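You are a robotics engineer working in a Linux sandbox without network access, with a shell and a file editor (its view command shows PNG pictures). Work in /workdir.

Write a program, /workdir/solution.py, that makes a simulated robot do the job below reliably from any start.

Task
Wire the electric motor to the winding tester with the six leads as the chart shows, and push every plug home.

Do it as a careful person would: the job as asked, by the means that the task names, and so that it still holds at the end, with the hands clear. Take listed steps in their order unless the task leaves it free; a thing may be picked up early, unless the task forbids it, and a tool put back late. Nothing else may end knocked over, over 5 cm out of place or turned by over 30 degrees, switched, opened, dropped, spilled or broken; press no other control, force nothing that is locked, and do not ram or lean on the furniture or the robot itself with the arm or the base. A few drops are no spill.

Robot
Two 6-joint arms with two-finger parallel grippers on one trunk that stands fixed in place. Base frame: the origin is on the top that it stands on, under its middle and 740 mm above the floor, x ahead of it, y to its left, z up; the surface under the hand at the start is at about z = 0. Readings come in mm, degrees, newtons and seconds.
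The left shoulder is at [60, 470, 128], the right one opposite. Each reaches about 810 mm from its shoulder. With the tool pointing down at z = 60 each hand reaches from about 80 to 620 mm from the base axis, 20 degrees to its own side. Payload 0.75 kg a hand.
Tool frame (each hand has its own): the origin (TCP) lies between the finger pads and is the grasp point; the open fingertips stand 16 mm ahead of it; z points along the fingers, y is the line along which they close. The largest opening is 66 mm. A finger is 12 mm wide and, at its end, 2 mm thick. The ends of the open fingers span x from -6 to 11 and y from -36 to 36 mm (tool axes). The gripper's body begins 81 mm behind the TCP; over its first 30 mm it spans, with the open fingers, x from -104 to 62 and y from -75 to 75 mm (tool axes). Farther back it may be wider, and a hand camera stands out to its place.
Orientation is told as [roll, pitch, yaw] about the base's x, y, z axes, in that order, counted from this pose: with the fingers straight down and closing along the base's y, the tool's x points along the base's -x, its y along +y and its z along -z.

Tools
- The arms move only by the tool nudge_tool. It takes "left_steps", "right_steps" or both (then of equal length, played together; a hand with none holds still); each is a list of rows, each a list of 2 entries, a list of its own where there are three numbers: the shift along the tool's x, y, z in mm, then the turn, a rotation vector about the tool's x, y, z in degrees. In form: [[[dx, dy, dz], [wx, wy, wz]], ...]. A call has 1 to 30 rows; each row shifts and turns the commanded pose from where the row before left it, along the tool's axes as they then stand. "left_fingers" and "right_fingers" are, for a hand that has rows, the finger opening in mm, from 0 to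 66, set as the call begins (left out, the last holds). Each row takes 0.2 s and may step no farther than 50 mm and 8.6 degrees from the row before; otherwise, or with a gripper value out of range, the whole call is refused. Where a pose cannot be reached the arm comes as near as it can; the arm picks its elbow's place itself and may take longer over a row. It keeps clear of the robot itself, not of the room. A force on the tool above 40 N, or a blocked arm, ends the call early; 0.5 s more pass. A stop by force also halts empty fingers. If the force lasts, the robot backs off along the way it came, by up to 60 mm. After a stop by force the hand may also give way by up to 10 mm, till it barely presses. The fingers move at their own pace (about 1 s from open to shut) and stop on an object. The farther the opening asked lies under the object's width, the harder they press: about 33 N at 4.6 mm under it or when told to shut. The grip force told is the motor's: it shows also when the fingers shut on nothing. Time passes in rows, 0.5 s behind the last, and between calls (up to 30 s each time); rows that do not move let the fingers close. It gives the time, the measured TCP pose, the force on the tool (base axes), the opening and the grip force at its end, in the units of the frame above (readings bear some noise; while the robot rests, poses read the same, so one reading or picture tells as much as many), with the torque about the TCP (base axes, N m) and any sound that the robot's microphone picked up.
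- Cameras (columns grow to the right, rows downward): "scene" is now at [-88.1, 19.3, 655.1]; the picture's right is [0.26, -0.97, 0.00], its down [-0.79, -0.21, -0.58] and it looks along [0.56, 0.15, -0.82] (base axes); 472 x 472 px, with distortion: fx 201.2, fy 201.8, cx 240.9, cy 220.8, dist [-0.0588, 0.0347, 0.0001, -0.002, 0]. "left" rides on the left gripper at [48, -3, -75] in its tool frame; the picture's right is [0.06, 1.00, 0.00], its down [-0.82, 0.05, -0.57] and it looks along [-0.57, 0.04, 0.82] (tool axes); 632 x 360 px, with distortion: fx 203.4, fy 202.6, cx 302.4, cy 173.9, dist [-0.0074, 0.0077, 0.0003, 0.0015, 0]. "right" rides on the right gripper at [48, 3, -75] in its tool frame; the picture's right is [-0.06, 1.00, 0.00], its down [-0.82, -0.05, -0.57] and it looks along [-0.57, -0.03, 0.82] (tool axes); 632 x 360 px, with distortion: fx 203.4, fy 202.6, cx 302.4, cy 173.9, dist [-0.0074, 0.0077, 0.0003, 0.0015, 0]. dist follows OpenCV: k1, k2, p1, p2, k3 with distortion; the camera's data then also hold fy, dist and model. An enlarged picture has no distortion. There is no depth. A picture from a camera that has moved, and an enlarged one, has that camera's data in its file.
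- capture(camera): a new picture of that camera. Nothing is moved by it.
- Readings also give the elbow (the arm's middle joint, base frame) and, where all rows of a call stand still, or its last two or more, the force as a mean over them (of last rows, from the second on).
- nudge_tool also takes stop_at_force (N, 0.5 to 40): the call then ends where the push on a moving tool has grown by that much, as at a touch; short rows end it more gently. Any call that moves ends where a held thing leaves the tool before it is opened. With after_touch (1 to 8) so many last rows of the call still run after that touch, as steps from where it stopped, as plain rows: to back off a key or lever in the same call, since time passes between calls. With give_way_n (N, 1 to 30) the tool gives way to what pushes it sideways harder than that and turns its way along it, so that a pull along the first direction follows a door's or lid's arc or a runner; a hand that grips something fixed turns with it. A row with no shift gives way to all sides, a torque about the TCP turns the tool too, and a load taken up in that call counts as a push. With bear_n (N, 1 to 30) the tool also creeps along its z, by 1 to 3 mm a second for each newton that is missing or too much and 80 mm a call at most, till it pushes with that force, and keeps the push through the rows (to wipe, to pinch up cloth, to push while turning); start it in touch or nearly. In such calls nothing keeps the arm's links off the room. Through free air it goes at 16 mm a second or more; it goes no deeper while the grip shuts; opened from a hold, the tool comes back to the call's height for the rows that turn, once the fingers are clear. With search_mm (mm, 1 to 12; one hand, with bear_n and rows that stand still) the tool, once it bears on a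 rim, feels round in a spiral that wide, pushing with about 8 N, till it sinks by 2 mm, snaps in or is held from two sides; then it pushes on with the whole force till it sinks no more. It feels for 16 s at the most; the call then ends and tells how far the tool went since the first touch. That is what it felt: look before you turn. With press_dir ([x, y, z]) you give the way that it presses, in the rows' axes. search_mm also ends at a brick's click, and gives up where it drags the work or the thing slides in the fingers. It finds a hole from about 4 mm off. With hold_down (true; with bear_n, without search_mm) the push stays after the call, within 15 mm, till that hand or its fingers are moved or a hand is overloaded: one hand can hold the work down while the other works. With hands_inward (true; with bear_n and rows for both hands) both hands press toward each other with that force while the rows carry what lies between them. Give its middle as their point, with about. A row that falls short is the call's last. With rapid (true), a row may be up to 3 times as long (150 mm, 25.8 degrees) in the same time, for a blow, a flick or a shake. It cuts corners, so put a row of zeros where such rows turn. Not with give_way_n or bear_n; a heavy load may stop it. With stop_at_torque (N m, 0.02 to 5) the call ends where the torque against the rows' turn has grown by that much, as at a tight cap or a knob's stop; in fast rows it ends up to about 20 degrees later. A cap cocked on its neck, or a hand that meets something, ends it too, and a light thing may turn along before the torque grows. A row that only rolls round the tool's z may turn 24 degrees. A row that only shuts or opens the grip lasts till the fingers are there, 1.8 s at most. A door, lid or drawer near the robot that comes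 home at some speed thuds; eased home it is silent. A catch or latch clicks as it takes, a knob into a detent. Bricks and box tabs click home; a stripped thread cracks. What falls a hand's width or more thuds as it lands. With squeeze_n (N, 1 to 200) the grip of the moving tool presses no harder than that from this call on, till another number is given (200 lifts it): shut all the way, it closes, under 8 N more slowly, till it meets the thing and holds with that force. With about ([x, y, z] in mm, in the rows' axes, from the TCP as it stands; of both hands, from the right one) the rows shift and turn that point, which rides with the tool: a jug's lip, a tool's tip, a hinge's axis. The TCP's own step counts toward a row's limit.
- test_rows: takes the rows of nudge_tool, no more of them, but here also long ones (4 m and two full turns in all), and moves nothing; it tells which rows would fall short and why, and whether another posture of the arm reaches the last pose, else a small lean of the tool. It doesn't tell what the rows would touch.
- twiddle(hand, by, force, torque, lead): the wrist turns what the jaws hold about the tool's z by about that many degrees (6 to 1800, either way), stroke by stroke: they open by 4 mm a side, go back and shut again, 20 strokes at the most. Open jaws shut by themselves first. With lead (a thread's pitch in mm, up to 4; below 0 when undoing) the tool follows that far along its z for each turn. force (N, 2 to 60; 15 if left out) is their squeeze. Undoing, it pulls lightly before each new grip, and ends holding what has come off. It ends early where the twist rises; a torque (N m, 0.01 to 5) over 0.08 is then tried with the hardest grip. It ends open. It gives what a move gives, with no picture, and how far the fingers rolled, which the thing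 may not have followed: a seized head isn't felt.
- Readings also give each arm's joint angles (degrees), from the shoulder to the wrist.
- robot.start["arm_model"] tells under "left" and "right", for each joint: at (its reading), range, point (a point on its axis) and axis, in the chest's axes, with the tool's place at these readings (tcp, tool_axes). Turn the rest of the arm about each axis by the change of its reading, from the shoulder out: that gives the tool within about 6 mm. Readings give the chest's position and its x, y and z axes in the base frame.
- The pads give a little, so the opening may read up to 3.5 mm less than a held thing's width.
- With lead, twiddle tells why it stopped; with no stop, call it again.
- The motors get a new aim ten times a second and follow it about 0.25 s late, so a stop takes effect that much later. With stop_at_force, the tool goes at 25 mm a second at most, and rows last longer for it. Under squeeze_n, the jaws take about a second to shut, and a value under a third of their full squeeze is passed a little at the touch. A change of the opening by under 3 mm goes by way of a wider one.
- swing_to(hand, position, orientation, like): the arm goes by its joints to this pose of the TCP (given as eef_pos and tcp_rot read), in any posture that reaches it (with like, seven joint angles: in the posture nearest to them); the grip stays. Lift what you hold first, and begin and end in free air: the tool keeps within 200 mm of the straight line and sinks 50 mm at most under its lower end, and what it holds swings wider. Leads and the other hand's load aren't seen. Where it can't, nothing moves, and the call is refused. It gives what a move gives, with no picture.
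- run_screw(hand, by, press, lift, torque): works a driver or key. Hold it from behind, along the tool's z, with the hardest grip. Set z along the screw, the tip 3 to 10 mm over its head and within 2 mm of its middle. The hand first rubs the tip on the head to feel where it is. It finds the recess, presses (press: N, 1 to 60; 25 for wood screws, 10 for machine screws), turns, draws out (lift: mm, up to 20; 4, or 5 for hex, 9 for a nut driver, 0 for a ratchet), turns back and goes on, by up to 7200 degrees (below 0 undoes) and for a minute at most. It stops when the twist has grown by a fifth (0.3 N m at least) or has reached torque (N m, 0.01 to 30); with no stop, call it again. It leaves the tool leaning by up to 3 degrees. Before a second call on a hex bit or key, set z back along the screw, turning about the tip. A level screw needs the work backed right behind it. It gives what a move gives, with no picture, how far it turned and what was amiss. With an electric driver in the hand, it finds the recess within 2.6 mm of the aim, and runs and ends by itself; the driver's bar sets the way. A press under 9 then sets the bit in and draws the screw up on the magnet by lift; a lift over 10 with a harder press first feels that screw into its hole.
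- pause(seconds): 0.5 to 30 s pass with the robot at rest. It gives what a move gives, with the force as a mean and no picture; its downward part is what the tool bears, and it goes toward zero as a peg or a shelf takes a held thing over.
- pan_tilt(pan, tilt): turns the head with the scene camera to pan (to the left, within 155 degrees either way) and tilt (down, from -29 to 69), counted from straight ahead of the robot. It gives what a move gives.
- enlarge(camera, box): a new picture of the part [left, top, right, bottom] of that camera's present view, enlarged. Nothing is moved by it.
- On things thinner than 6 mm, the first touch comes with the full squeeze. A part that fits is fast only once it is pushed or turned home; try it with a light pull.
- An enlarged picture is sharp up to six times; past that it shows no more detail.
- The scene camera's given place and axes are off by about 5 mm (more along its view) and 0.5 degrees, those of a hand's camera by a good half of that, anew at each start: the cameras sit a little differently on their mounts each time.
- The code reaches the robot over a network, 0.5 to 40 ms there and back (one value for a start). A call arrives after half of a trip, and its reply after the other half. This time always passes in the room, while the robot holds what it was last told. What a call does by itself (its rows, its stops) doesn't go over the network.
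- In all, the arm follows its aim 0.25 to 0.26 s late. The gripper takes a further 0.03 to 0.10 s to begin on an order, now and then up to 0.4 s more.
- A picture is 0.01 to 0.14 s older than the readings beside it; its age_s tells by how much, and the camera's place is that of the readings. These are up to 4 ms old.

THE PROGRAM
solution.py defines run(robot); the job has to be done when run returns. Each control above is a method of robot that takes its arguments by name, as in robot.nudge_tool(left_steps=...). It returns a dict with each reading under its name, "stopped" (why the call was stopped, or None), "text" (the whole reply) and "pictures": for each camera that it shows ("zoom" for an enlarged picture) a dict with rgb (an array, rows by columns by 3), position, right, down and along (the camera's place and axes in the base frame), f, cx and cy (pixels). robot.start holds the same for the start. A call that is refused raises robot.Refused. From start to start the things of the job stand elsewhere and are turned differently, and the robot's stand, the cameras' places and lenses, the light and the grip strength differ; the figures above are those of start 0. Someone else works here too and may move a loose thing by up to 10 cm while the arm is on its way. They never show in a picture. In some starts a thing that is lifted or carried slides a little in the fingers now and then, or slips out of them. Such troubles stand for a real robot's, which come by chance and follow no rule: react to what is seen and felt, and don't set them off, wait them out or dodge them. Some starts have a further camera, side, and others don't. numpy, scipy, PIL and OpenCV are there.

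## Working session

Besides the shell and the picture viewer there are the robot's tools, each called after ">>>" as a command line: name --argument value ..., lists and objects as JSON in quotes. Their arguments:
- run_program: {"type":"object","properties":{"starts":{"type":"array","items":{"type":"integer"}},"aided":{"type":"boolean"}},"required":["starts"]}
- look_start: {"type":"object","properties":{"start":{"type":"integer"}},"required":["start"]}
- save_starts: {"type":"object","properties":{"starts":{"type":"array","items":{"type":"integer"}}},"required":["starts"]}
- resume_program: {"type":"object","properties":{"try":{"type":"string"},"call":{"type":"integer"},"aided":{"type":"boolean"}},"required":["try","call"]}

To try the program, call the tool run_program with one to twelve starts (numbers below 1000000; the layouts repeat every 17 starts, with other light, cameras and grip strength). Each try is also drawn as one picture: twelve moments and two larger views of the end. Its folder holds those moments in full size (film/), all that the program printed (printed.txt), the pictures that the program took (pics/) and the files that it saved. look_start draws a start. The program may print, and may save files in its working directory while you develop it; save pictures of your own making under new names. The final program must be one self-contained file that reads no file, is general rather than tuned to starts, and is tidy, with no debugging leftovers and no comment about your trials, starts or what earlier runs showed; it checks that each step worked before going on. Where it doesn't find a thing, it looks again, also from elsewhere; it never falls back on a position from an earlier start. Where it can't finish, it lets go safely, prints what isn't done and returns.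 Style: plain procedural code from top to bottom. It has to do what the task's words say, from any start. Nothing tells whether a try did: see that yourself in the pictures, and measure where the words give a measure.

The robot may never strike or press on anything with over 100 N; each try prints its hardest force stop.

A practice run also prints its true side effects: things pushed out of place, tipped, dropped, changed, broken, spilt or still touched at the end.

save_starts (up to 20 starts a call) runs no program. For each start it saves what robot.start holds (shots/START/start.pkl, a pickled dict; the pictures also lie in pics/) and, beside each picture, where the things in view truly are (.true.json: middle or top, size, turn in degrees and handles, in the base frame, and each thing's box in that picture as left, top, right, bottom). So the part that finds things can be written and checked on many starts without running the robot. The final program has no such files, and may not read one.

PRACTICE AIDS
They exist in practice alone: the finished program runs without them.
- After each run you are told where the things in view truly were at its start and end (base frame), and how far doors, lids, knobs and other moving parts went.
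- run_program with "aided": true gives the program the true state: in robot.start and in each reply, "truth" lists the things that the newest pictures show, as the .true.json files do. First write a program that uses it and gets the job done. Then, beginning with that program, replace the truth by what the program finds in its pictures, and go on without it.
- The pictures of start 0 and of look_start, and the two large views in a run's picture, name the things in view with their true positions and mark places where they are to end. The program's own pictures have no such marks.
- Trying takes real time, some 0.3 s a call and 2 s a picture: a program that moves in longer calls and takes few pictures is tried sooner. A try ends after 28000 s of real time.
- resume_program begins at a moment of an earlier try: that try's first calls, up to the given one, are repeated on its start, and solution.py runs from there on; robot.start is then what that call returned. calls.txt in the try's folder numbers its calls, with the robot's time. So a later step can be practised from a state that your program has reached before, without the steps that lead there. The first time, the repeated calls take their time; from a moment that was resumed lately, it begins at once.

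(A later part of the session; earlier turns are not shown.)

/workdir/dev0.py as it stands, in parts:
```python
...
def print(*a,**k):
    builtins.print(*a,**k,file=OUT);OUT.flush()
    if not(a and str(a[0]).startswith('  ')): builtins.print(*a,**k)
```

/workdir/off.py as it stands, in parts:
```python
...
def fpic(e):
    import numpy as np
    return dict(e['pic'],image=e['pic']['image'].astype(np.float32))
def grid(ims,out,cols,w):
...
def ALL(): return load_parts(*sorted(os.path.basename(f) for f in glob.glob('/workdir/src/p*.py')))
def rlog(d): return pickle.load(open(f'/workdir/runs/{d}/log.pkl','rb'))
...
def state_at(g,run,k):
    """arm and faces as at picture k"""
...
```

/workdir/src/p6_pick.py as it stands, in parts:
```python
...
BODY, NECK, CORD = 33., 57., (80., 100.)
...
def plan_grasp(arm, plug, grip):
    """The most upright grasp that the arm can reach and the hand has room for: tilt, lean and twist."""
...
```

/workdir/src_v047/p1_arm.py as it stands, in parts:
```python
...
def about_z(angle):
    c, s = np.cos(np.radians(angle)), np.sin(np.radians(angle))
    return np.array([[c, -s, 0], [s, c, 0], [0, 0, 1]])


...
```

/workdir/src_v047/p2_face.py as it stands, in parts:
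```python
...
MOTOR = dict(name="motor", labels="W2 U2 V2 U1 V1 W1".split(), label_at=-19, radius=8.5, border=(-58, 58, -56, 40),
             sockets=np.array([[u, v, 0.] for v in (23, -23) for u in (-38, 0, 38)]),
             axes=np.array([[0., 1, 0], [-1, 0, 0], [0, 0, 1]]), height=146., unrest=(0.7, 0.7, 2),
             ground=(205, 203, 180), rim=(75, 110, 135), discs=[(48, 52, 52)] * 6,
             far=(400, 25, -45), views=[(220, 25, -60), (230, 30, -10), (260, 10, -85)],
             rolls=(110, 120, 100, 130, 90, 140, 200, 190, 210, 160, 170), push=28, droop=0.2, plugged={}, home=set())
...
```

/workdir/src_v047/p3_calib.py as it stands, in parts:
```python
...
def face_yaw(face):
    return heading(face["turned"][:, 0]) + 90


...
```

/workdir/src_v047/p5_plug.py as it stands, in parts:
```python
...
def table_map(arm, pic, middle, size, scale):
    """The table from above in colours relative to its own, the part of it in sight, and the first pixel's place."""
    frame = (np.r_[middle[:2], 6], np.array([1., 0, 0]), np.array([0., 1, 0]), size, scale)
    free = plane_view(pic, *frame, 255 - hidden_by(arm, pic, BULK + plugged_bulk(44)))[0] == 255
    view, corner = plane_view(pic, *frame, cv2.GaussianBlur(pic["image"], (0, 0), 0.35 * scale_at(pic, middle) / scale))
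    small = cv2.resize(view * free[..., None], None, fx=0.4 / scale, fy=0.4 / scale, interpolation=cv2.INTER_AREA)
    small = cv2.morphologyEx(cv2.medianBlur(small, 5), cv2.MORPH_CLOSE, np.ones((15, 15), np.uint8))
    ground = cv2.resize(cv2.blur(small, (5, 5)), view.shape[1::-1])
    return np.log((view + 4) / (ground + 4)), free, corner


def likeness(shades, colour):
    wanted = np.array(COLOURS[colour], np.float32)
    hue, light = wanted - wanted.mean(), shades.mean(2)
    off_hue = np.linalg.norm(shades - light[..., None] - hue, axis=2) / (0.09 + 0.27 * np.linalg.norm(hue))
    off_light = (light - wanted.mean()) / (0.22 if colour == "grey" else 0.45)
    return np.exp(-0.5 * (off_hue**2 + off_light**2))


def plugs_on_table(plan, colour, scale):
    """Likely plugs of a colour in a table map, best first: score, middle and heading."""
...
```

```bash
cd /workdir && cat src/p8*.py; cat off.py; cat fv.py; cat lg.sh; cat dev0.py; cat e32.py; cat full.py
```

```text
# ---------------------------------------------------------------- a lead that the motor stands on

SHAFT = np.array([-98., -10, -83])      # where it is gripped, in the axes of the motor's face


def loose_plugs(arm):
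    """Where the plugs lie on this arm's side, by colour, the farthest from the robot first."""
    middles = {colour: tip - 31 * way for colour, (tip, way) in find_plugs(arm, COLOURS).items()}
    print("   seen", {c: v[:2].round() for c, v in middles.items()})
    return dict(sorted(middles.items(), key=lambda item: -item[1][0]))


def motor_leans():
    print("   lean", np.degrees(MOTOR["turned"][:2, 2]), MOTOR["place"], face_yaw(MOTOR))
    return MOTOR["turned"][2, 2] < np.cos(np.radians(0.85))


def neck_of(arm):
    place, axes = pose(arm)
    return place + axes @ (arm["plug"][0] - NECK * arm["plug"][1])


def grip_shaft(arm):
    """Shut the fingers on the motor's shaft."""
    shaft = MOTOR["place"] + MOTOR["turned"] @ SHAFT
    for tilt in (45, 35, 55):
        axes = tool_axes(face_yaw(MOTOR) - 90, tilt)
        if travel(arm, inverse(arm, shaft - 50 * axes[:, 2], axes), 36):
            settle(arm, shaft - 25 * axes[:, 2], axes, TIP, axes[:, 2], 1.5)
            slide(arm, shaft, axes, 8, stop_at_force=15)
            shut(arm)
            print("   shaft", tilt, arm["width"], pose(arm)[0] - shaft)
            return 5 < arm["width"] < 20
    return False


def raise_shaft(arm, height, roll):
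    """Lift the gripped shaft to a height, the motor rocking on its far end and rolled away from the robot."""
    (place, axes), along = pose(arm), MOTOR["turned"][:, 0]
    goal = place + (height - place[2]) * (UP + 0.5 * along)
    for force in (12, 16.5, 21, 25.5):
        q = nearest_posture(arm, goal, turn(-roll * along) @ axes, posture(arm))
        send(arm, [aim_for(arm, q, q - posture(arm)) + strain(arm, q, np.zeros(3), force * UP)], rest=2)
        print("   raise", force, pose(arm)[0] - place, arm["force"], arm["width"])
        if pose(arm)[0][2] > height - 3:
            break


def draw_out(arm, far_plug, span):
    """Draw a held lead toward the robot, till it is a span from where its far plug lay."""
    corner = (MOTOR["place"] + MOTOR["turned"] @ [47, -80, 0]) * [1, 1, 0]
    leg = (neck_of(arm) - corner) * [1, 1, 0]
    length = np.linalg.norm(leg)
    bearing = max(205, 180 + np.degrees(np.arccos(min((corner[0] - 160) / (length + 50), 1))))
    spots = [corner + (length - 10) * about_z(b)[:, 0] for b in np.linspace(heading(leg) % 360, bearing, 4)[1:]]
    spots += [corner + (length + more) * about_z(bearing)[:, 0] for more in (10, 30, 50)]
    while np.linalg.norm(spots[-1] - far_plug) < span:
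        spots.append(spots[-1] + [0, -25, 0])
    for spot in spots:
        axes = tool_axes(heading(corner - spot), 15)
        place = spot + 28 * UP - axes @ (arm["plug"][0] - NECK * arm["plug"][1])
        slide(arm, place, axes, rest=1, free=False)
        print("   draw", spot, arm["force"], arm["width"])
        if not holds(arm, NECK) or arm["force"] @ unit(corner - spot) > 22:
            break
    slide(arm, place + 20 * UP + 20 * unit(corner - spot), axes, free=False)


def free_lead(left, right, colour, far_plug, span):
    """Hold the motor up by its shaft and draw a lead from under it."""
    plug = find_plug(right, colour)
    if plug is None or not take(right, plug, NECK, None):
        return
    spots = free_spots(right, plug)
    if grip_shaft(left):
        place, axes = pose(left)
        raise_shaft(left, 80, 0)
        raise_shaft(left, 95, 6)
        draw_out(right, far_plug, span)
        down = (MOTOR["height"] + SHAFT[2] - place[2]) * (UP + 0.5 * MOTOR["turned"][:, 0])
        rested = nearest_posture(left, place + down, axes, posture(left))
        send(left, list(np.linspace(left["aim"], aim_for(left, rested, rested - posture(left)), 13)[1:]), rest=2)
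        print("   lowered", pose(left)[0] - place, left["force"])
    send(left, [], 36, rest=3)
    place, axes = pose(left)
    slide(left, place - 50 * axes[:, 2], axes)
    put_down(right, spots)
    park(right)


def free_motor(left, right):
    """Where the motor leans, it stands on the hindmost lead: free that."""
    hindmost = motor_leans() and next(iter(loose_plugs(left).items()), None)
    for span in (600, 750, 850):
        if not hindmost or not motor_leans():
            break
        free_lead(left, right, *hindmost, span)
        look_at_face(left, MOTOR)


# ---------------------------------------------------------------- the job

# Each lead's sockets on the motor and on the tester, as the chart shows them.
CHART = dict(brown=("U1", "1"), red=("U2", "2"), black=("V1", "3"),
             yellow=("V2", "4"), grey=("W1", "5"), blue=("W2", "6"))
# The motor is wired from right to left, so that no plug is in the left hand's way.
MOTOR_ORDER = ("yellow", "grey", "red", "black", "blue", "brown")


def socket_index(face, colour):
    return face["labels"].index(CHART[colour][face is TESTER])


def anchor_of(colour):
    """Where a lead leaves its plug, if one of its ends is plugged in."""
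    for face in (TESTER, MOTOR):
        if colour in face["plugged"].values():
            mouth, into = socket_of(face, socket_index(face, colour))
            return mouth - 44 * into
    return None


def wire_end(arm, face, colour, tries):
    """Put a loose plug of a lead into its socket on a face. A plug that is hard to get at is first laid elsewhere."""
    index, missed = socket_index(face, colour), 0
    for _ in islice(tries, 7):
        print("   ==", face["name"], colour, _)
        plug = find_plug(arm, colour)
        grips = [grip for grip in (BODY, BODY, NECK, *CORD) if plug and plan_grasp(arm, plug, grip)]
        if not grips:
            return False
        grip = grips[missed % len(grips)]
        missed += 1
        if not take(arm, plug, grip, anchor_of(colour)):
            continue
        missed = 0
        if grip == BODY and see_held(arm) and carry_to(arm, face, index) and plug_in(arm, face, index):
            let_go(arm)
            face["plugged"][index] = colour
            check_plugs(arm, face, [index])
            if index in face["plugged"]:
                return True
        else:
            put_down(arm, free_spots(arm, plug))
            if grip == BODY and look_at_face(arm, face) is None:
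                return False
    return False


def wire_face(arm, face, order, tries):
    """Plug in what a face lacks. A lead that fails is tried again after each other one that goes in."""
    while any(wire_end(arm, face, colour, tries) for colour in order if colour not in face["plugged"].values()):
        pass
    park(arm)


def wire(left, right):
    """Do the job, going over it again while anything is left undone."""
    if not survey(left, right):
        print("The motor or the tester was not found.")
        return
    free_motor(left, right)
    park(left)
    tester_order, tries = list({**loose_plugs(right), **CHART}), iter(range(50))
    for _ in range(3):
        wire_face(right, TESTER, tester_order, tries)
        wire_face(left, MOTOR, MOTOR_ORDER, tries)
        for arm, face in ((right, TESTER), (left, MOTOR)):
            check_plugs(arm, face, list(face["plugged"]))
            park(arm)
        if not undone():
            return


def undone():
    return [f"{colour} at the {face['name']}" for face in (TESTER, MOTOR) for colour in CHART
            if socket_index(face, colour) not in face["home"]]


def run(robot):
    left, right = make_arms(robot)
    try:
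        wire(left, right)
    except robot.Refused as refusal:
        print("Stopped, as the robot refused a call:", refusal)
        for arm in (left, right):
            if "plug" in arm:
                let_go(arm)
    print("Not plugged home: " + ", ".join(undone()) if undone() else "All six leads are plugged home at both ends.")
# offline helpers
import pickle, glob, json, sys, time, os
def load_parts(*names):
    g={}
    exec(compile(''.join(open('/workdir/src/'+n).read() for n in names),'parts','exec'),g); return g
def logof(s,pat=('009','010')):
    for p in pat:
        f=f'/workdir/runs/{p}_start{s}/log.pkl'
        if os.path.exists(f): return pickle.load(open(f,'rb'))
def fpic(e):
    import numpy as np
    return dict(e['pic'],image=e['pic']['image'].astype(np.float32))
def grid(ims,out,cols,w):
    import cv2, numpy as np
    ims=[cv2.resize(np.clip(i,0,255).astype(np.uint8),(w,int(round(i.shape[0]*w/i.shape[1]))),interpolation=cv2.INTER_AREA if i.shape[1]>w else cv2.INTER_CUBIC) for i in ims]
    h=max(i.shape[0] for i in ims);rows=(len(ims)+cols-1)//cols
    o=np.zeros((rows*(h+3),cols*(w+3),3),np.uint8)
    for k,i in enumerate(ims):
        if i.ndim==2:i=np.dstack([i]*3)
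        o[k//cols*(h+3):k//cols*(h+3)+i.shape[0],k%cols*(w+3):k%cols*(w+3)+w]=i
    cv2.imwrite('/workdir/v/'+out+'.png',o[...,::-1])
def ALL(): return load_parts(*sorted(os.path.basename(f) for f in glob.glob('/workdir/src/p*.py')))
def rlog(d): return pickle.load(open(f'/workdir/runs/{d}/log.pkl','rb'))
def dots(im,px,col=(0,255,0),r=1.2):
    import cv2
    for u,v in px:
        if abs(u)<5000 and abs(v)<5000: cv2.circle(im,(int(u*8),int(v*8)),int(8*r),col,-1,cv2.LINE_AA,3)
def plot(series,w,h,title=''):
    """series: list of (x,y,colour,line)"""
    import cv2, numpy as np
    im=np.full((h,w,3),255,np.uint8)
    X=np.concatenate([np.asarray(s[0],float) for s in series]);Y=np.concatenate([np.asarray(s[1],float) for s in series])
    x0,x1,y0,y1=X.min(),X.max()+1e-9,Y.min(),Y.max()+1e-9
    f=lambda x,y:np.c_[40+(np.asarray(x,float)-x0)/(x1-x0)*(w-50),h-18-(np.asarray(y,float)-y0)/(y1-y0)*(h-28)].astype(int)
    for k,(a,b) in enumerate(((x0,x1),(y0,y1))):
        st=10**np.floor(np.log10((b-a)/2));st*=(1 if (b-a)/st<8 else 2 if (b-a)/st<14 else 5)
        for v in np.arange(np.ceil(a/st),b/st)*st:
            p=f([v,v],[y0,y1]) if k==0 else f([x0,x1],[v,v])
            cv2.line(im,tuple(map(int,p[0])),tuple(map(int,p[1])),(215,)*3 if abs(v)>1e-9 else (120,)*3)
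            cv2.putText(im,'%g'%round(v,4),(int(p[0,0])-8,h-4) if k==0 else (1,int(p[0,1])+4),0,.38,(0,0,0),1)
    for x,y,c,line in series:
        p=f(x,y)
        if line: cv2.polylines(im,[p.astype(np.int32)],False,c,1,cv2.LINE_AA)
        for q in p: cv2.circle(im,(int(q[0]),int(q[1])),2,c,-1)
    cv2.putText(im,title,(50,14),0,.5,(0,0,0),1)
    return im
def state_at(g,run,k):
    """arm and faces as at picture k"""
    import copy
    e=[e for e in rlog(run) if e['tag']=='pic'][k]
    for f,(p,A),pl in zip((g['MOTOR'],g['TESTER']),e['faces'],e['plugged']):
        f['place'],f['turned'],f['plugged']=p,A,pl
    g['note_surroundings']()
    return copy.deepcopy(e['arm']),e
# fv.py RUN cols w idx... : pictures with the stored plug model
from off import *
globals().update(ALL())
run=sys.argv[1];cols=int(sys.argv[2]);w=int(sys.argv[3])
P=[e for e in rlog(run) if e['tag']=='pic'];ims=[]
for k in map(int,sys.argv[4:]):
    e=P[k];im=e['pic']['image'];im=np.clip(im*(200/np.percentile(im,97)),0,255).astype(np.uint8);a=e['arm']
    if 'plug' in a and e['name']=='see_held':
        p,A=pose(a);dots(im,project(e['pic'],plug_outline(e['pic'],p+A@a['plug'][0],A@a['plug'][1],80)[0]),r=.8)
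    cv2.putText(im,'%d %s c%d'%(k,e['name'],e['call']),(3,18),0,.7,(255,0,255),2);ims.append(im)
grid(ims,'a',cols,w)
# lg.sh RUN from to : short log
sed -n "/$2/,/$3/p" runs/$1/out.txt | grep -v "rim \|roll" | sed 's/\[pic \([0-9]*\) call \([0-9]*\)\]/p\1c\2/; s/  */ /g; s/\(\.[0-9][0-9]\)[0-9]*/\1/g; s/np.int64//g' | awk '/^ p[0-9]/{printf "%s",$0;next}{print}' | cut -c1-140 | awk '/^ push/{n++; if(n%3==1||/snap/)print; next}{n=0;print}'

import sys, pickle, time, base64, zlib
np.set_printoptions(precision=2,suppress=True,linewidth=200)
CAP=[800];LOG=[];CALLS=[0];LAST={}
class Counted:
    def __init__(s,r): s.r=r;s.start=r.start;s.Refused=r.Refused
    def __getattr__(s,n):
        def f(*a,**k):
            if CALLS[0]>CAP[0]: raise SystemError('dev cap')
            CALLS[0]+=1;out=getattr(s.r,n)(*a,**k);LAST['reply']=out
            if 'truth' in out: LAST['truth']=out['truth']
            return out
        return f
def bare(arm): return {k:(v.copy() if hasattr(v,'copy') else v) for k,v in arm.items() if k not in('robot','other','reply','plan')}
_send=send
def send(arm,aims,*a,**k):
    q0=arm['read'].copy();ok=_send(arm,aims,*a,**k)
    LOG.append(dict(tag='send',call=CALLS[0],hand=arm['name'],q0=q0,aims=aims,read=arm['read'].copy(),force=arm['force'],ok=ok,width=arm['width'],opts=(a,k),reply={k:v for k,v in LAST['reply'].items() if k not in('pictures','truth')}));return ok
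_picture=picture
def picture(arm,*a,**k):
    pic=_picture(arm,*a,**k)
    LOG.append(dict(tag='pic',call=CALLS[0],name=LAST.pop('name',sys._getframe(1).f_code.co_name),plugged=[dict(f['plugged']) for f in(MOTOR,TESTER)],hand=arm['name'],pic=dict(pic,image=pic['image'].astype(np.uint8)),arm=bare(arm),args=a,faces=[(f.get('place'),f.get('turned')) for f in(MOTOR,TESTER)]));print('      [pic %d call %d]'%(sum(e['tag']=='pic' for e in LOG)-1,CALLS[0]));return pic
def named(n): LAST['name']=n
def save(): pickle.dump(LOG,open('log.pkl','wb'))
def snap(name,arms,**more):
    pickle.dump(dict(calls=CALLS[0],arms=[bare(a) for a in arms],motor=MOTOR,tester=TESTER,more=more),open('snap_%s.pkl'%name,'wb'));print('   snap',name,'at call',CALLS[0])
def restore(robot):
    d=pickle.loads(zlib.decompress(base64.b64decode(STATE)));CALLS[0]=d['calls'];[f.update({k:v for k,v in d[n].items() if k in('place','turned','plugged')}) for f,n in((MOTOR,'motor'),(TESTER,'tester'))]
    for a in d['arms']: a['robot']=robot;a.setdefault('heard','')
    return d['arms'],d['more']
_run=run
def run(robot):
    try: experiment(Counted(robot))
    except SystemError as e: print(e)
    finally: save()
def watch(arm,tg,hw=60,name='watch'):
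    named(name);return picture(arm,np.array(tg,float),hw)
def show(a,t=''):
    print(t,'tcp',pose(a)[0],'F',a['force'],'w',a['width'])
def heard():
    t=LAST['reply']['text'];return [l for l in t.split('\n') if any(w in l.lower() for w in('sound','click','hear','thud','stop','felt','sank','went'))]

import builtins
OUT=open('out.txt','w')
def print(*a,**k):
    builtins.print(*a,**k,file=OUT);OUT.flush()
    if not(a and str(a[0]).startswith('  ')): builtins.print(*a,**k)
def experiment(robot):
    (L,R),_=restore(robot);note_surroundings();CAP[0]=CALLS[0]+330
    for c,grip in (('red',80.),('brown',100.)):
        plug=find_plug(L,c);ok=take(L,plug,grip,anchor_of(c));print(c,grip,ok,L['width'],plug)
        if ok:
            sp=free_spots(L,plug);watch(L,pose(L)[0],80);put_down(L,sp);print('wanted',sp[0],'got',find_plug(L,c))
    for c in ('grey','red','black','yellow'):
        print(c,wire_end(L,MOTOR,c,iter(range(5))),CALLS[0])
    check_plugs(L,MOTOR,list(MOTOR['plugged']));print(MOTOR['home'])
    park(L)
ARMS=[]
_make_arms=make_arms
def make_arms(robot):
    ARMS[:]=_make_arms(robot);return tuple(ARMS)
_wire_end=wire_end
def wire_end(arm,face,colour,tries):
    c0=CALLS[0];snap(face['name'][0]+'_'+colour+'_%d'%c0,ARMS)
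    ok=_wire_end(arm,face,colour,tries);print(face['name'][0],colour,int(ok),CALLS[0]-c0);return ok
_free_motor=free_motor
def free_motor(l,r):
    snap('survey',ARMS);_free_motor(l,r);snap('freed',ARMS)
    print('lean %.2f'%np.degrees(np.arccos(MOTOR["turned"][2,2])),CALLS[0])
def experiment(robot): _run(robot)
```

```bash
cd /workdir && python - <<'E'
from off import *
P=[e for e in rlog('047_start83') if e['tag']=='pic']
for k,e in enumerate(P):
    if e['name'] in('overlook',) : print(k,e['call'],e['hand'],e['args'][0], e['plugged'])
E
python fv.py 047_start83 3 632 108 109 110 111 112 113 114; tail -60 runs/047_start83/out.txt | cut -c1-150
```

```text
10 25 left [310. 270.   6.] [{}, {}]
17 33 right [ 320. -150.    6.] [{}, {}]
21 71 right [ 320. -150.    6.] [{}, {}]
30 81 right [ 300. -300.    6.] [{}, {}]
32 84 right [ 320. -150.    6.] [{}, {}]
39 120 right [ 320. -150.    6.] [{}, {2: 'black'}]
46 156 right [ 320. -150.    6.] [{}, {2: 'black', 5: 'blue'}]
53 194 right [ 320. -150.    6.] [{}, {2: 'black', 5: 'blue', 0: 'brown'}]
60 233 right [ 320. -150.    6.] [{}, {2: 'black', 5: 'blue', 0: 'brown', 1: 'red'}]
67 268 right [ 320. -150.    6.] [{}, {2: 'black', 5: 'blue', 0: 'brown', 1: 'red', 3: 'yellow'}]
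74 306 left [310. 270.   6.] [{}, {2: 'black', 5: 'blue', 0: 'brown', 1: 'red', 3: 'yellow', 4: 'grey'}]
77 322 left [310. 270.   6.] [{}, {2: 'black', 5: 'blue', 0: 'brown', 1: 'red', 3: 'yellow', 4: 'grey'}]
83 362 left [310. 270.   6.] [{2: 'yellow'}, {2: 'black', 5: 'blue', 0: 'brown', 1: 'red', 3: 'yellow', 4: 'grey'}]
90 399 left [310. 270.   6.] [{2: 'yellow', 5: 'grey'}, {2: 'black', 5: 'blue', 0: 'brown', 1: 'red', 3: 'yellow', 4: 'grey'}]
96 431 left [310. 270.   6.] [{2: 'yellow', 5: 'grey', 1: 'red'}, {2: 'black', 5: 'blue', 0: 'brown', 1: 'red', 3: 'yellow', 4: 'grey'}]
102 465 left [310. 270.   6.] [{2: 'yellow', 5: 'grey', 1: 'red', 4: 'black'}, {2: 'black', 5: 'blue', 0: 'brown', 1: 'red', 3: 'yellow', 4: 'grey'}]
108 499 left [310. 270.   6.] [{2: 'yellow', 5: 'grey', 1: 'red', 4: 'black', 0: 'blue'}, {2: 'black', 5: 'blue', 0: 'brown', 1: 'red', 3: 'yellow', 4: 'grey'}]
109 501 left [350. 420.   6.] [{2: 'yellow', 5: 'grey', 1: 'red', 4: 'black', 0: 'blue'}, {2: 'black', 5: 'blue', 0: 'brown', 1: 'red', 3: 'yellow', 4: 'grey'}]
110 503 left [290. 110.   6.] [{2: 'yellow', 5: 'grey', 1: 'red', 4: 'black', 0: 'blue'}, {2: 'black', 5: 'blue', 0: 'brown', 1: 'red', 3: 'yellow', 4: 'grey'}]
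112 506 left [200. 300.   6.] [{2: 'yellow', 5: 'grey', 1: 'red', 4: 'black', 0: 'blue'}, {2: 'black', 5: 'blue', 0: 'brown', 1: 'red', 3: 'yellow', 4: 'grey'}]
113 508 left [410. 270.   6.] [{2: 'yellow', 5: 'grey', 1: 'red', 4: 'black', 0: 'blue'}, {2: 'black', 5: 'blue', 0: 'brown', 1: 'red', 3: 'yellow', 4: 'grey'}]
114 510 left [250. -30.   6.] [{2: 'yellow', 5: 'grey', 1: 'red', 4: 'black', 0: 'blue'}, {2: 'black', 5: 'blue', 0: 'brown', 1: 'red', 3: 'yellow', 4: 'grey'}]
117 520 left [310. 270.   6.] [{2: 'yellow', 5: 'grey', 1: 'red', 4: 'black', 0: 'blue'}, {2: 'black', 5: 'blue', 0: 'brown', 1: 'red', 3: 'yellow', 4: 'grey'}]
118 522 left [350. 420.   6.] [{2: 'yellow', 5: 'grey', 1: 'red', 4: 'black', 0: 'blue'}, {2: 'black', 5: 'blue', 0: 'brown', 1: 'red', 3: 'yellow', 4: 'grey'}]
119 524 left [290. 110.   6.] [{2: 'yellow', 5: 'grey', 1: 'red', 4: 'black', 0: 'blue'}, {2: 'black', 5: 'blue', 0: 'brown', 1: 'red', 3: 'yellow', 4: 'grey'}]
121 527 left [200. 300.   6.] [{2: 'yellow', 5: 'grey', 1: 'red', 4: 'black', 0: 'blue'}, {2: 'black', 5: 'blue', 0: 'brown', 1: 'red', 3: 'yellow', 4: 'grey'}]
122 529 left [410. 270.   6.] [{2: 'yellow', 5: 'grey', 1: 'red', 4: 'black', 0: 'blue'}, {2: 'black', 5: 'blue', 0: 'brown', 1: 'red', 3: 'yellow', 4: 'grey'}]
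123 531 left [250. -30.   6.] [{2: 'yellow', 5: 'grey', 1: 'red', 4: 'black', 0: 'blue'}, {2: 'black', 5: 'blue', 0: 'brown', 1: 'red', 3: 'yellow', 4: 'grey'}]
126 541 left [310. 270.   6.] [{2: 'yellow', 5: 'grey', 1: 'red', 4: 'black', 0: 'blue'}, {2: 'black', 5: 'blue', 0: 'brown', 1: 'red', 3: 'yellow', 4: 'grey'}]
127 543 left [350. 420.   6.] [{2: 'yellow', 5: 'grey', 1: 'red', 4: 'black', 0: 'blue'}, {2: 'black', 5: 'blue', 0: 'brown', 1: 'red', 3: 'yellow', 4: 'grey'}]
128 545 left [290. 110.   6.] [{2: 'yellow', 5: 'grey', 1: 'red', 4: 'black', 0: 'blue'}, {2: 'black', 5: 'blue', 0: 'brown', 1: 'red', 3: 'yellow', 4: 'grey'}]
130 548 left [200. 300.   6.] [{2: 'yellow', 5: 'grey', 1: 'red', 4: 'black', 0: 'blue'}, {2: 'black', 5: 'blue', 0: 'brown', 1: 'red', 3: 'yellow', 4: 'grey'}]
131 550 left [410. 270.   6.] [{2: 'yellow', 5: 'grey', 1: 'red', 4: 'black', 0: 'blue'}, {2: 'black', 5: 'blue', 0: 'brown', 1: 'red', 3: 'yellow', 4: 'grey'}]
132 552 left [250. -30.   6.] [{2: 'yellow', 5: 'grey', 1: 'red', 4: 'black', 0: 'blue'}, {2: 'black', 5: 'blue', 0: 'brown', 1: 'red', 3: 'yellow', 4: 'grey'}]
   gap 0.62 [-1. -1.  1.]
   gap 0.59 [-0.  -0.  -0.5]
   gap 0.55 [-0.5 -1.   1.5]
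   snap m_brown_518 at call 518
   == motor brown 13
      [pic 117 call 520]
      [pic 118 call 522]
      [pic 119 call 524]
   candidate 0.22 [349.5  41.5   6. ] 216.0
      [pic 120 call 525]
   on table 0.19 0.22 [365.24  60.86  10.17] -149 11
   on table 0.17 0.21 [332.23  34.54   6.12] 35 0
      [pic 121 call 527]
      [pic 122 call 529]
      [pic 123 call 531]
m brown 0 13
      [pic 124 call 534]
   face 0.98 of 0.71 [-0.07 -0.12 -0.16] [-0.04  0.    0.08]
   gap 0.50 [-0.  -0.   0.5]
   gap 0.49 [-0.5 -0.  -0. ]
   gap 0.47 [0.5 1.  0.5]
   gap 0.50 [0. 0. 0.]
   gap 0.53 [-0.   0.5  1. ]
   gap 0.34 [-0.5  1.   1.5]
      [pic 125 call 537]
   face 0.97 of 0.48 [-0.28  0.17  0.11] [ 0.01 -0.    0.02]
   gap 0.36 [ 1.   0.5 -1.5]
   gap 0.34 [-1.  -0.5  1.5]
   gap 0.61 [-0.5 -0.5  0.5]
   gap 0.59 [ 0.  -0.  -0.5]
   gap 0.55 [-0.5 -1.   1.5]
   snap m_brown_539 at call 539
   == motor brown 14
      [pic 126 call 541]
      [pic 127 call 543]
      [pic 128 call 545]
   candidate 0.23 [349.5  40.5   6. ] 216.0
      [pic 129 call 546]
   on table 0.18 0.18 [356.86  51.66  10.11] -148 12
   on table 0.19 0.20 [354.01  49.41   6.23] 31 -1
      [pic 130 call 548]
      [pic 131 call 550]
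      [pic 132 call 552]
m brown 0 13
      [pic 133 call 555]
   face 0.98 of 0.72 [ 0.02 -0.03 -0.28] [ 0.   0.  -0.1]
   gap 0.49 [-0.5 -1.  -0.5]
   gap 0.49 [-0.5  0.5  0.5]
   gap 0.48 [-0.5 -0.5 -1. ]
   gap 0.51 [0. 0. 0.]
   gap 0.54 [0.  0.5 1. ]
   gap 0.36 [-0.5  1.   1.5]
      [pic 134 call 558]
   face 0.96 of 0.45 [ 0.05  0.02 -0.1 ] [-0.02 -0.   -0.06]
   gap 0.37 [ 1.   0.5 -2. ]
   gap 0.34 [-1.  -0.5  1.5]
   gap 0.61 [-0.5 -0.5  0.5]
   gap 0.58 [-0.  -0.  -0.5]
   gap 0.55 [-0.5 -1.   1.5]
Not plugged home: brown at the motor
```

View /workdir/v/a.png

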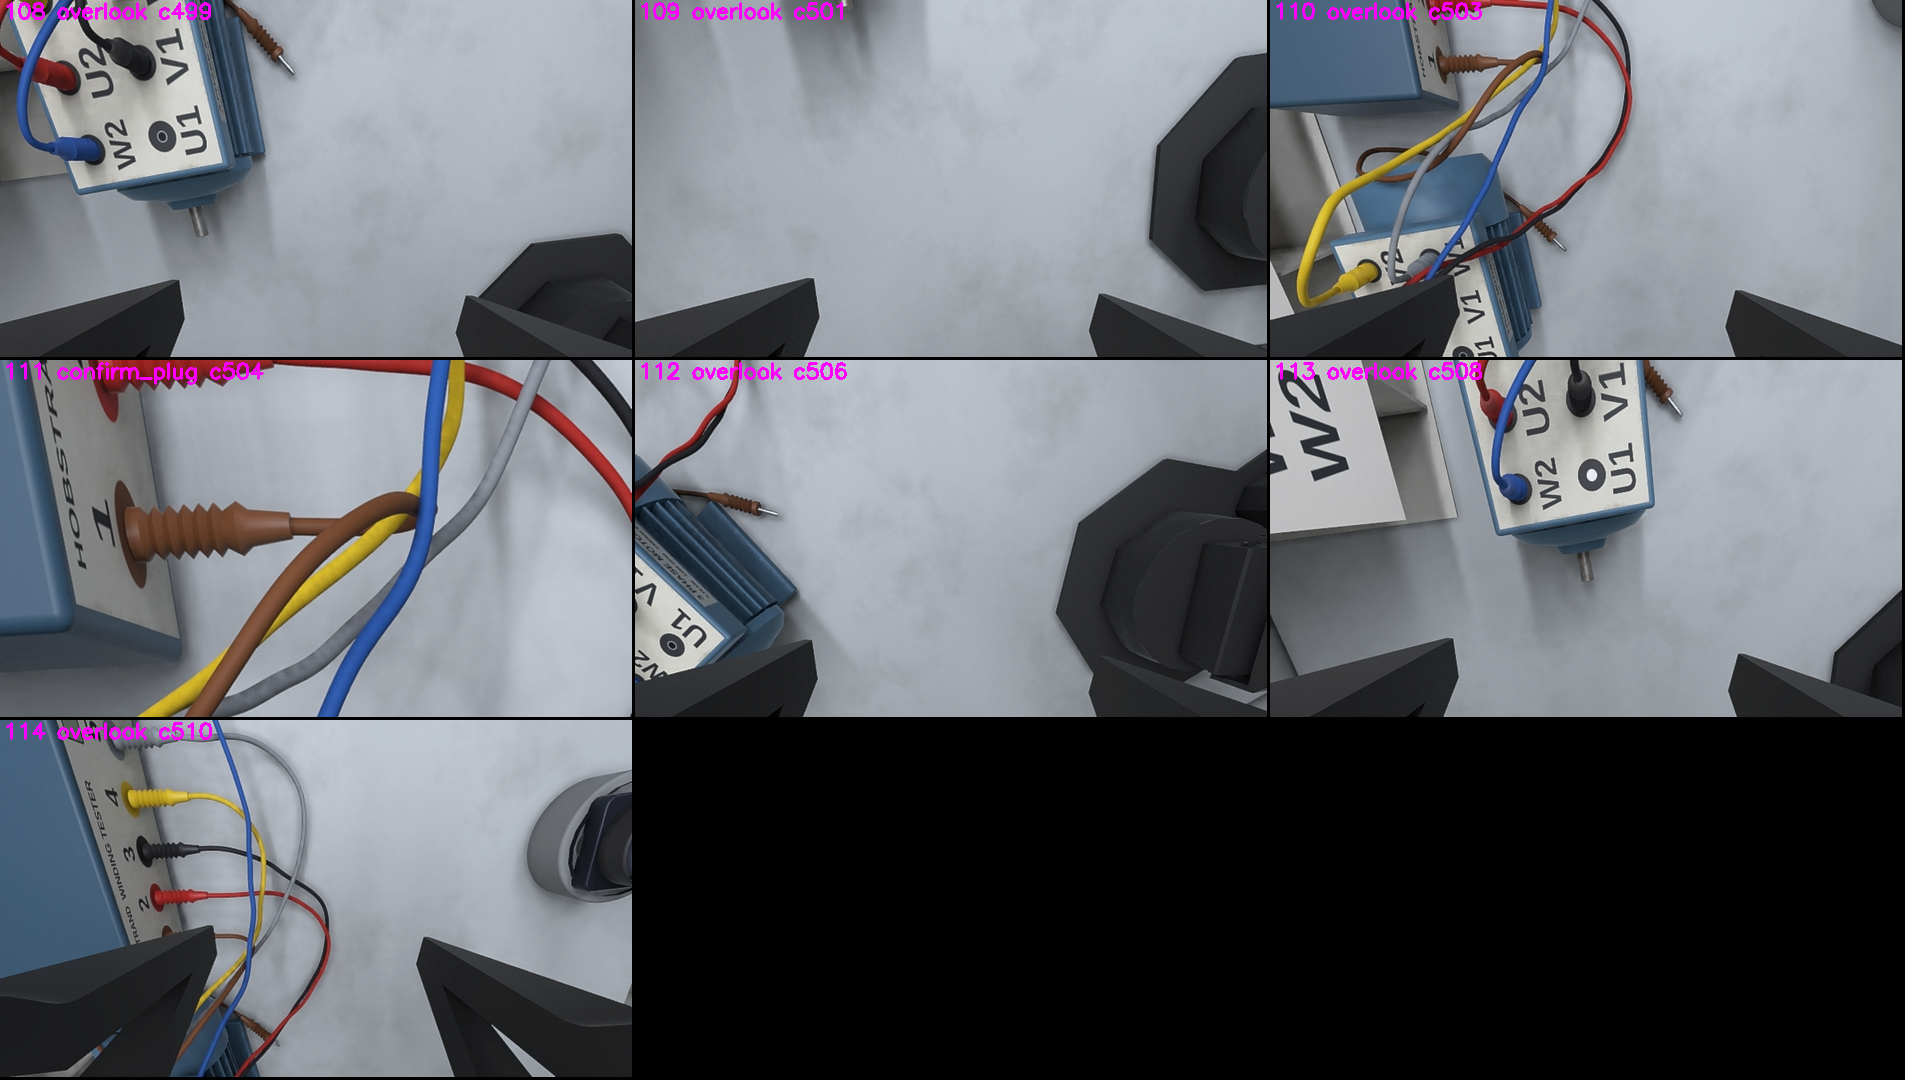

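```bash
cd /workdir && python fv.py 047_start83 3 632 74 77 83 90 96 102; cat > t1.py <<'E'
from off import *
g=ALL();globals().update(g)
ims=[]
for k in (108,110,112,113):
    arm,e=state_at(g,'047_start83',k);pic=fpic(e)
    plan=table_map(arm,pic,e['args'][0],(640,480),1.)
    sh,free,corner=plan
    al=cv2.GaussianBlur(likeness(sh,'brown'),(0,0),.8)
    x,y=(np.array([340,175])-corner[:2]).astype(int)
    sl=np.s_[max(y-70,0):y+70,max(x-70,0):x+70]
    ims+= [np.exp(sh[sl])*180*(0.5+.5*free[sl][...,None]),np.dstack([al[sl]*255]*3)]
    print(k,plugs_on_table(plan,'brown',1.))
grid(ims,'b',4,420)
E
python t1.py
```

```text
108 []
110 [(np.float64(0.20894829473389165), array([351.5,  40.5,   6. ]), 216.0)]
112 []
113 []
```

View /workdir/v/a.png

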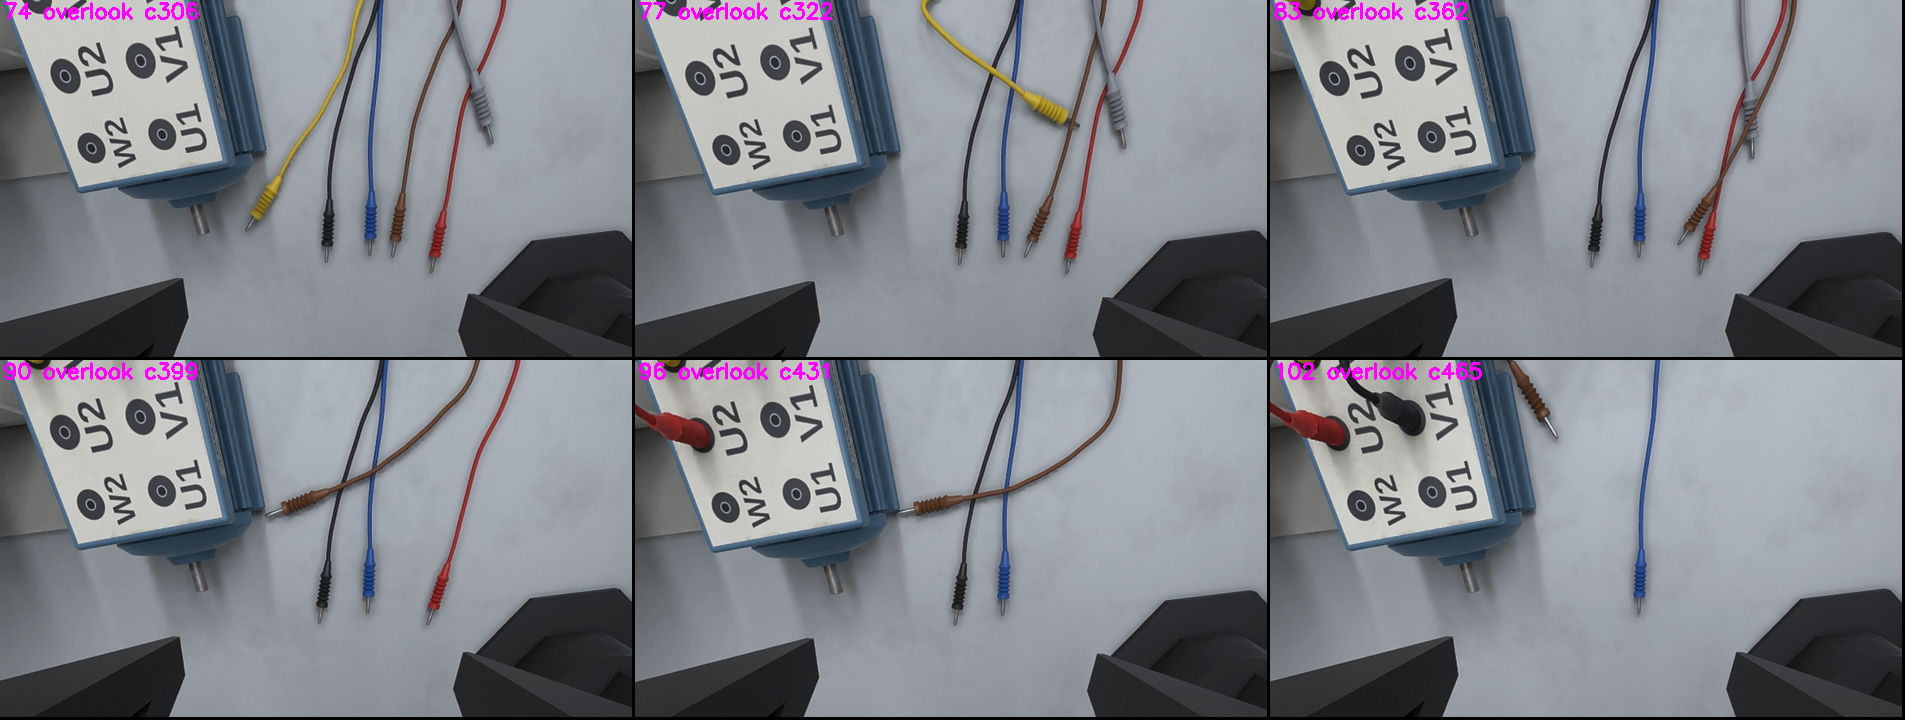

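View /workdir/v/b.png

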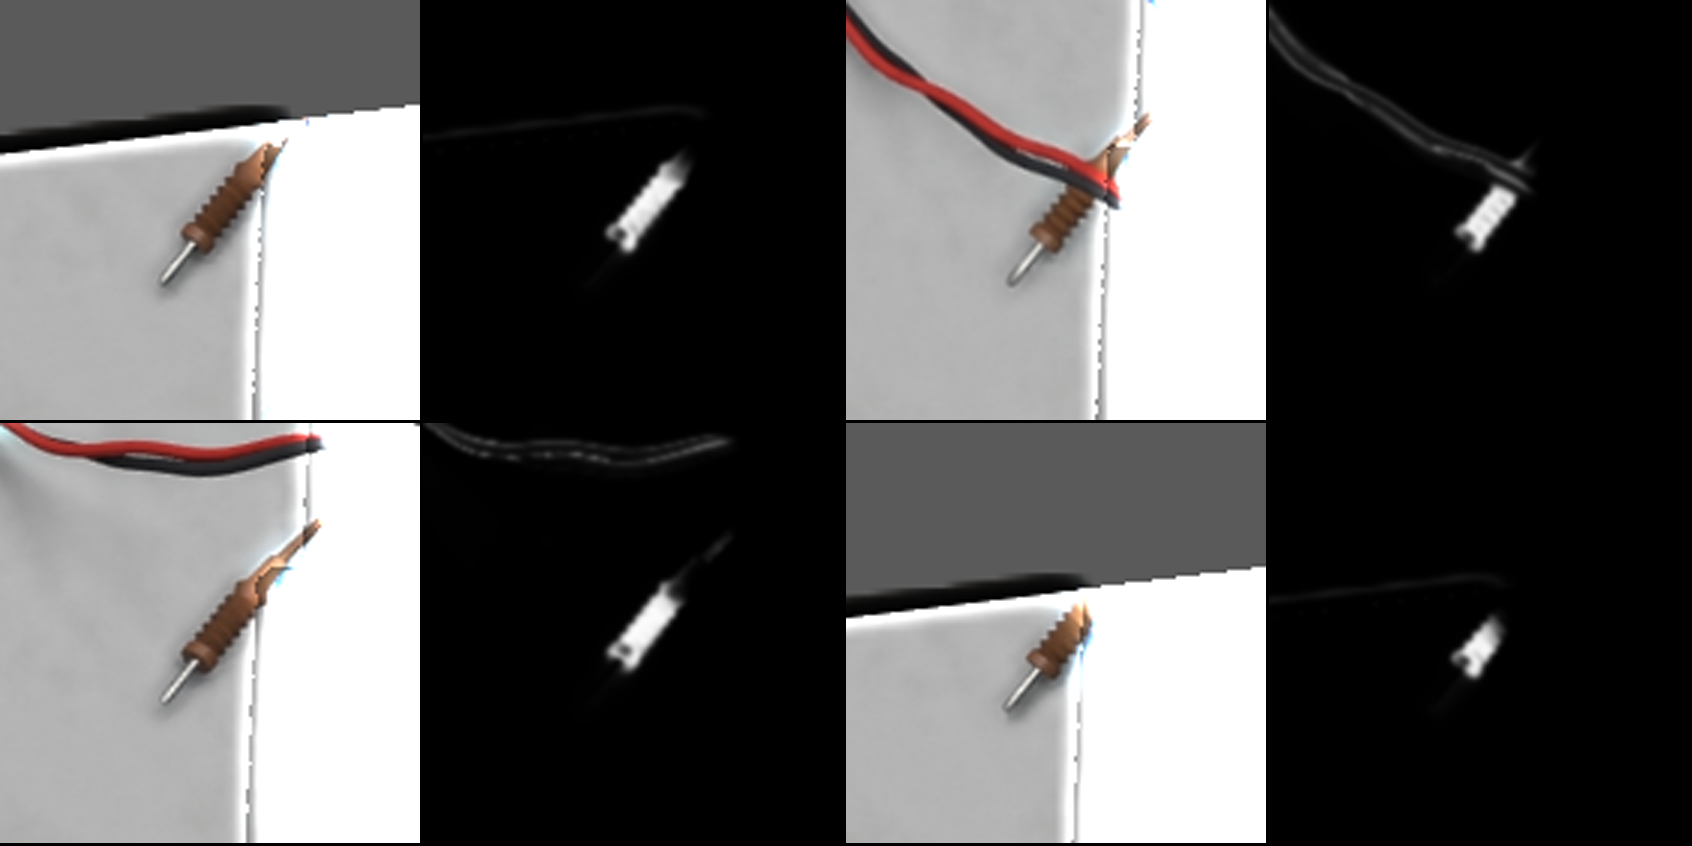

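```bash
cd /workdir && cp -r src src_pre048 && python - <<'E'
import re
s=open('src/p5_plug.py').read()
old=s[s.index('    small = cv2.resize(view * free'):s.index('    return np.log((view + 4)')]
new='''    small, seen = (cv2.resize(image, None, fx=0.4 / scale, fy=0.4 / scale, interpolation=cv2.INTER_AREA)
                   for image in (view * free[..., None], np.dstack([free] * 3).astype(np.float32)))
    small = cv2.morphologyEx(cv2.medianBlur(small, 5), cv2.MORPH_CLOSE, np.ones((15, 15), np.uint8))
    seen = (seen > 0.99).astype(np.float32)
    ground = cv2.resize(cv2.blur(small * seen, (5, 5)) / (cv2.blur(seen, (5, 5)) + 1e-6), view.shape[1::-1])
'''
open('src/p5_plug.py','w').write(s.replace(old,new))
E
cat > t1.py <<'E'
from off import *
g=ALL();globals().update(g)
ims=[]
for k in (108,110,112,113):
    arm,e=state_at(g,'047_start83',k);pic=fpic(e)
    plan=table_map(arm,pic,e['args'][0],(640,480),1.)
    sh,free,corner=plan
    al=cv2.GaussianBlur(likeness(sh,'brown'),(0,0),.8)
    x,y=(np.array([340,175])-corner[:2]).astype(int)
    sl=np.s_[max(y-70,0):y+70,max(x-70,0):x+70]
    ims+= [np.minimum(np.exp(sh[sl]),1.3)*180*(0.5+.5*free[sl][...,None]),np.dstack([al[sl]*255]*3)]
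    c=plugs_on_table(plan,'brown',1.);print(k,c)
grid(ims,'b',4,420)
print(MOTOR['place'],face_yaw(MOTOR))
w=about_z(129)[:,0];plug=(np.array([340,175,6.])+31*w,w)
for grip in (BODY,NECK,80,100,10.,25.,34.): print(grip,plan_grasp(arm,plug,grip))
E
python t1.py; ls *.py | tr '\n' ' '; cat ps2.py
```

```text
108 [(np.float64(0.27564135446171456), array([340.5, 177.5,   6. ]), 126.0)]
110 [(np.float64(0.2092929694887158), array([351.5,  40.5,   6. ]), 216.0)]
112 [(np.float64(0.2614976259957541), array([339.5, 176.5,   6. ]), 126.0)]
113 []
[428.84604183 204.58297928 144.72300061] 2.4238215420450615
33.0 None
57.0 None
80 None
100 None
10.0 (-8, np.int64(38), 0)
25.0 (-8, np.int64(38), -12)
34.0 None
an1.py an2.py an3.py dev0.py e1.py e10.py e11.py e12.py e13.py e14.py e15.py e16.py e17.py e18.py e19.py e2.py e20.py e21.py e22.py e23.py e24.py e25.py e26.py e27.py e28.py e29.py e3.py e30.py e31.py e32.py e4.py e5.py e6.py e7.py e8.py e9.py feas.py feas2.py feas3.py fin.py full.py fv.py kin.py lib0.py mk.py mont.py mv.py off.py pr.py pr2.py pr3.py ps.py ps2.py reg.py solution.py sv.py t1.py t10.py t11.py t12.py t13.py t14.py t15.py t16.py t17.py t18.py t19.py t2.py t20.py t21.py t22.py t23.py t24.py t25.py t26.py t27.py t28.py t29.py t3.py t30.py t31.py t32.py t33.py t34.py t35.py t36.py t37.py t38.py t39.py t4.py t40.py t41.py t42.py t5.py t6.py t7.py t8.py t9.py tr.py vis.py wv.py import re,sys,glob,numpy as np
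np.set_printoptions(precision=1,suppress=True,linewidth=200)
for f in sorted(sum((glob.glob('runs/%s/out.txt'%p) for p in sys.argv[1:]),[])):
    S=[];rows=None
    for l in open(f):
        if '==' in l: cur=l.split()[1:3]
        if l.startswith('   socket'): rows=[];S.append((cur,rows))
        if l.startswith('   push') and rows is not None:
            v=[float(x) for x in re.findall(r'-?\d+\.?\d*',l)];rows.append(v[:4]+[v[7],'snap' in l])
    for face in ('tester','motor'):
        ok=[];bad=[]
        for cur,rows in S:
            if cur[0]!=face or not rows: continue
            R=np.array(rows)
            if R[:,5].any():
                m=(R[:,3]>5)&(R[:,3]<12);ok.append(R[m,1:3].mean(0) if m.any() else [np.nan]*2)
            else:
                k=R[:,0].argmax();m=R[:k+1,3]>-1.2;bad.append('%s(%.1f,%.1f)d%.0f'%(cur[1][:3],*R[:k+1][m][0,1:3],R[k,3]) if m.any() else cur[1][:3]+' d%.1f'%R[k,3])
        print(f[5:16],face[0],'in',np.nanmean(ok,0),'sd',np.nanstd(ok,0),*bad)
```

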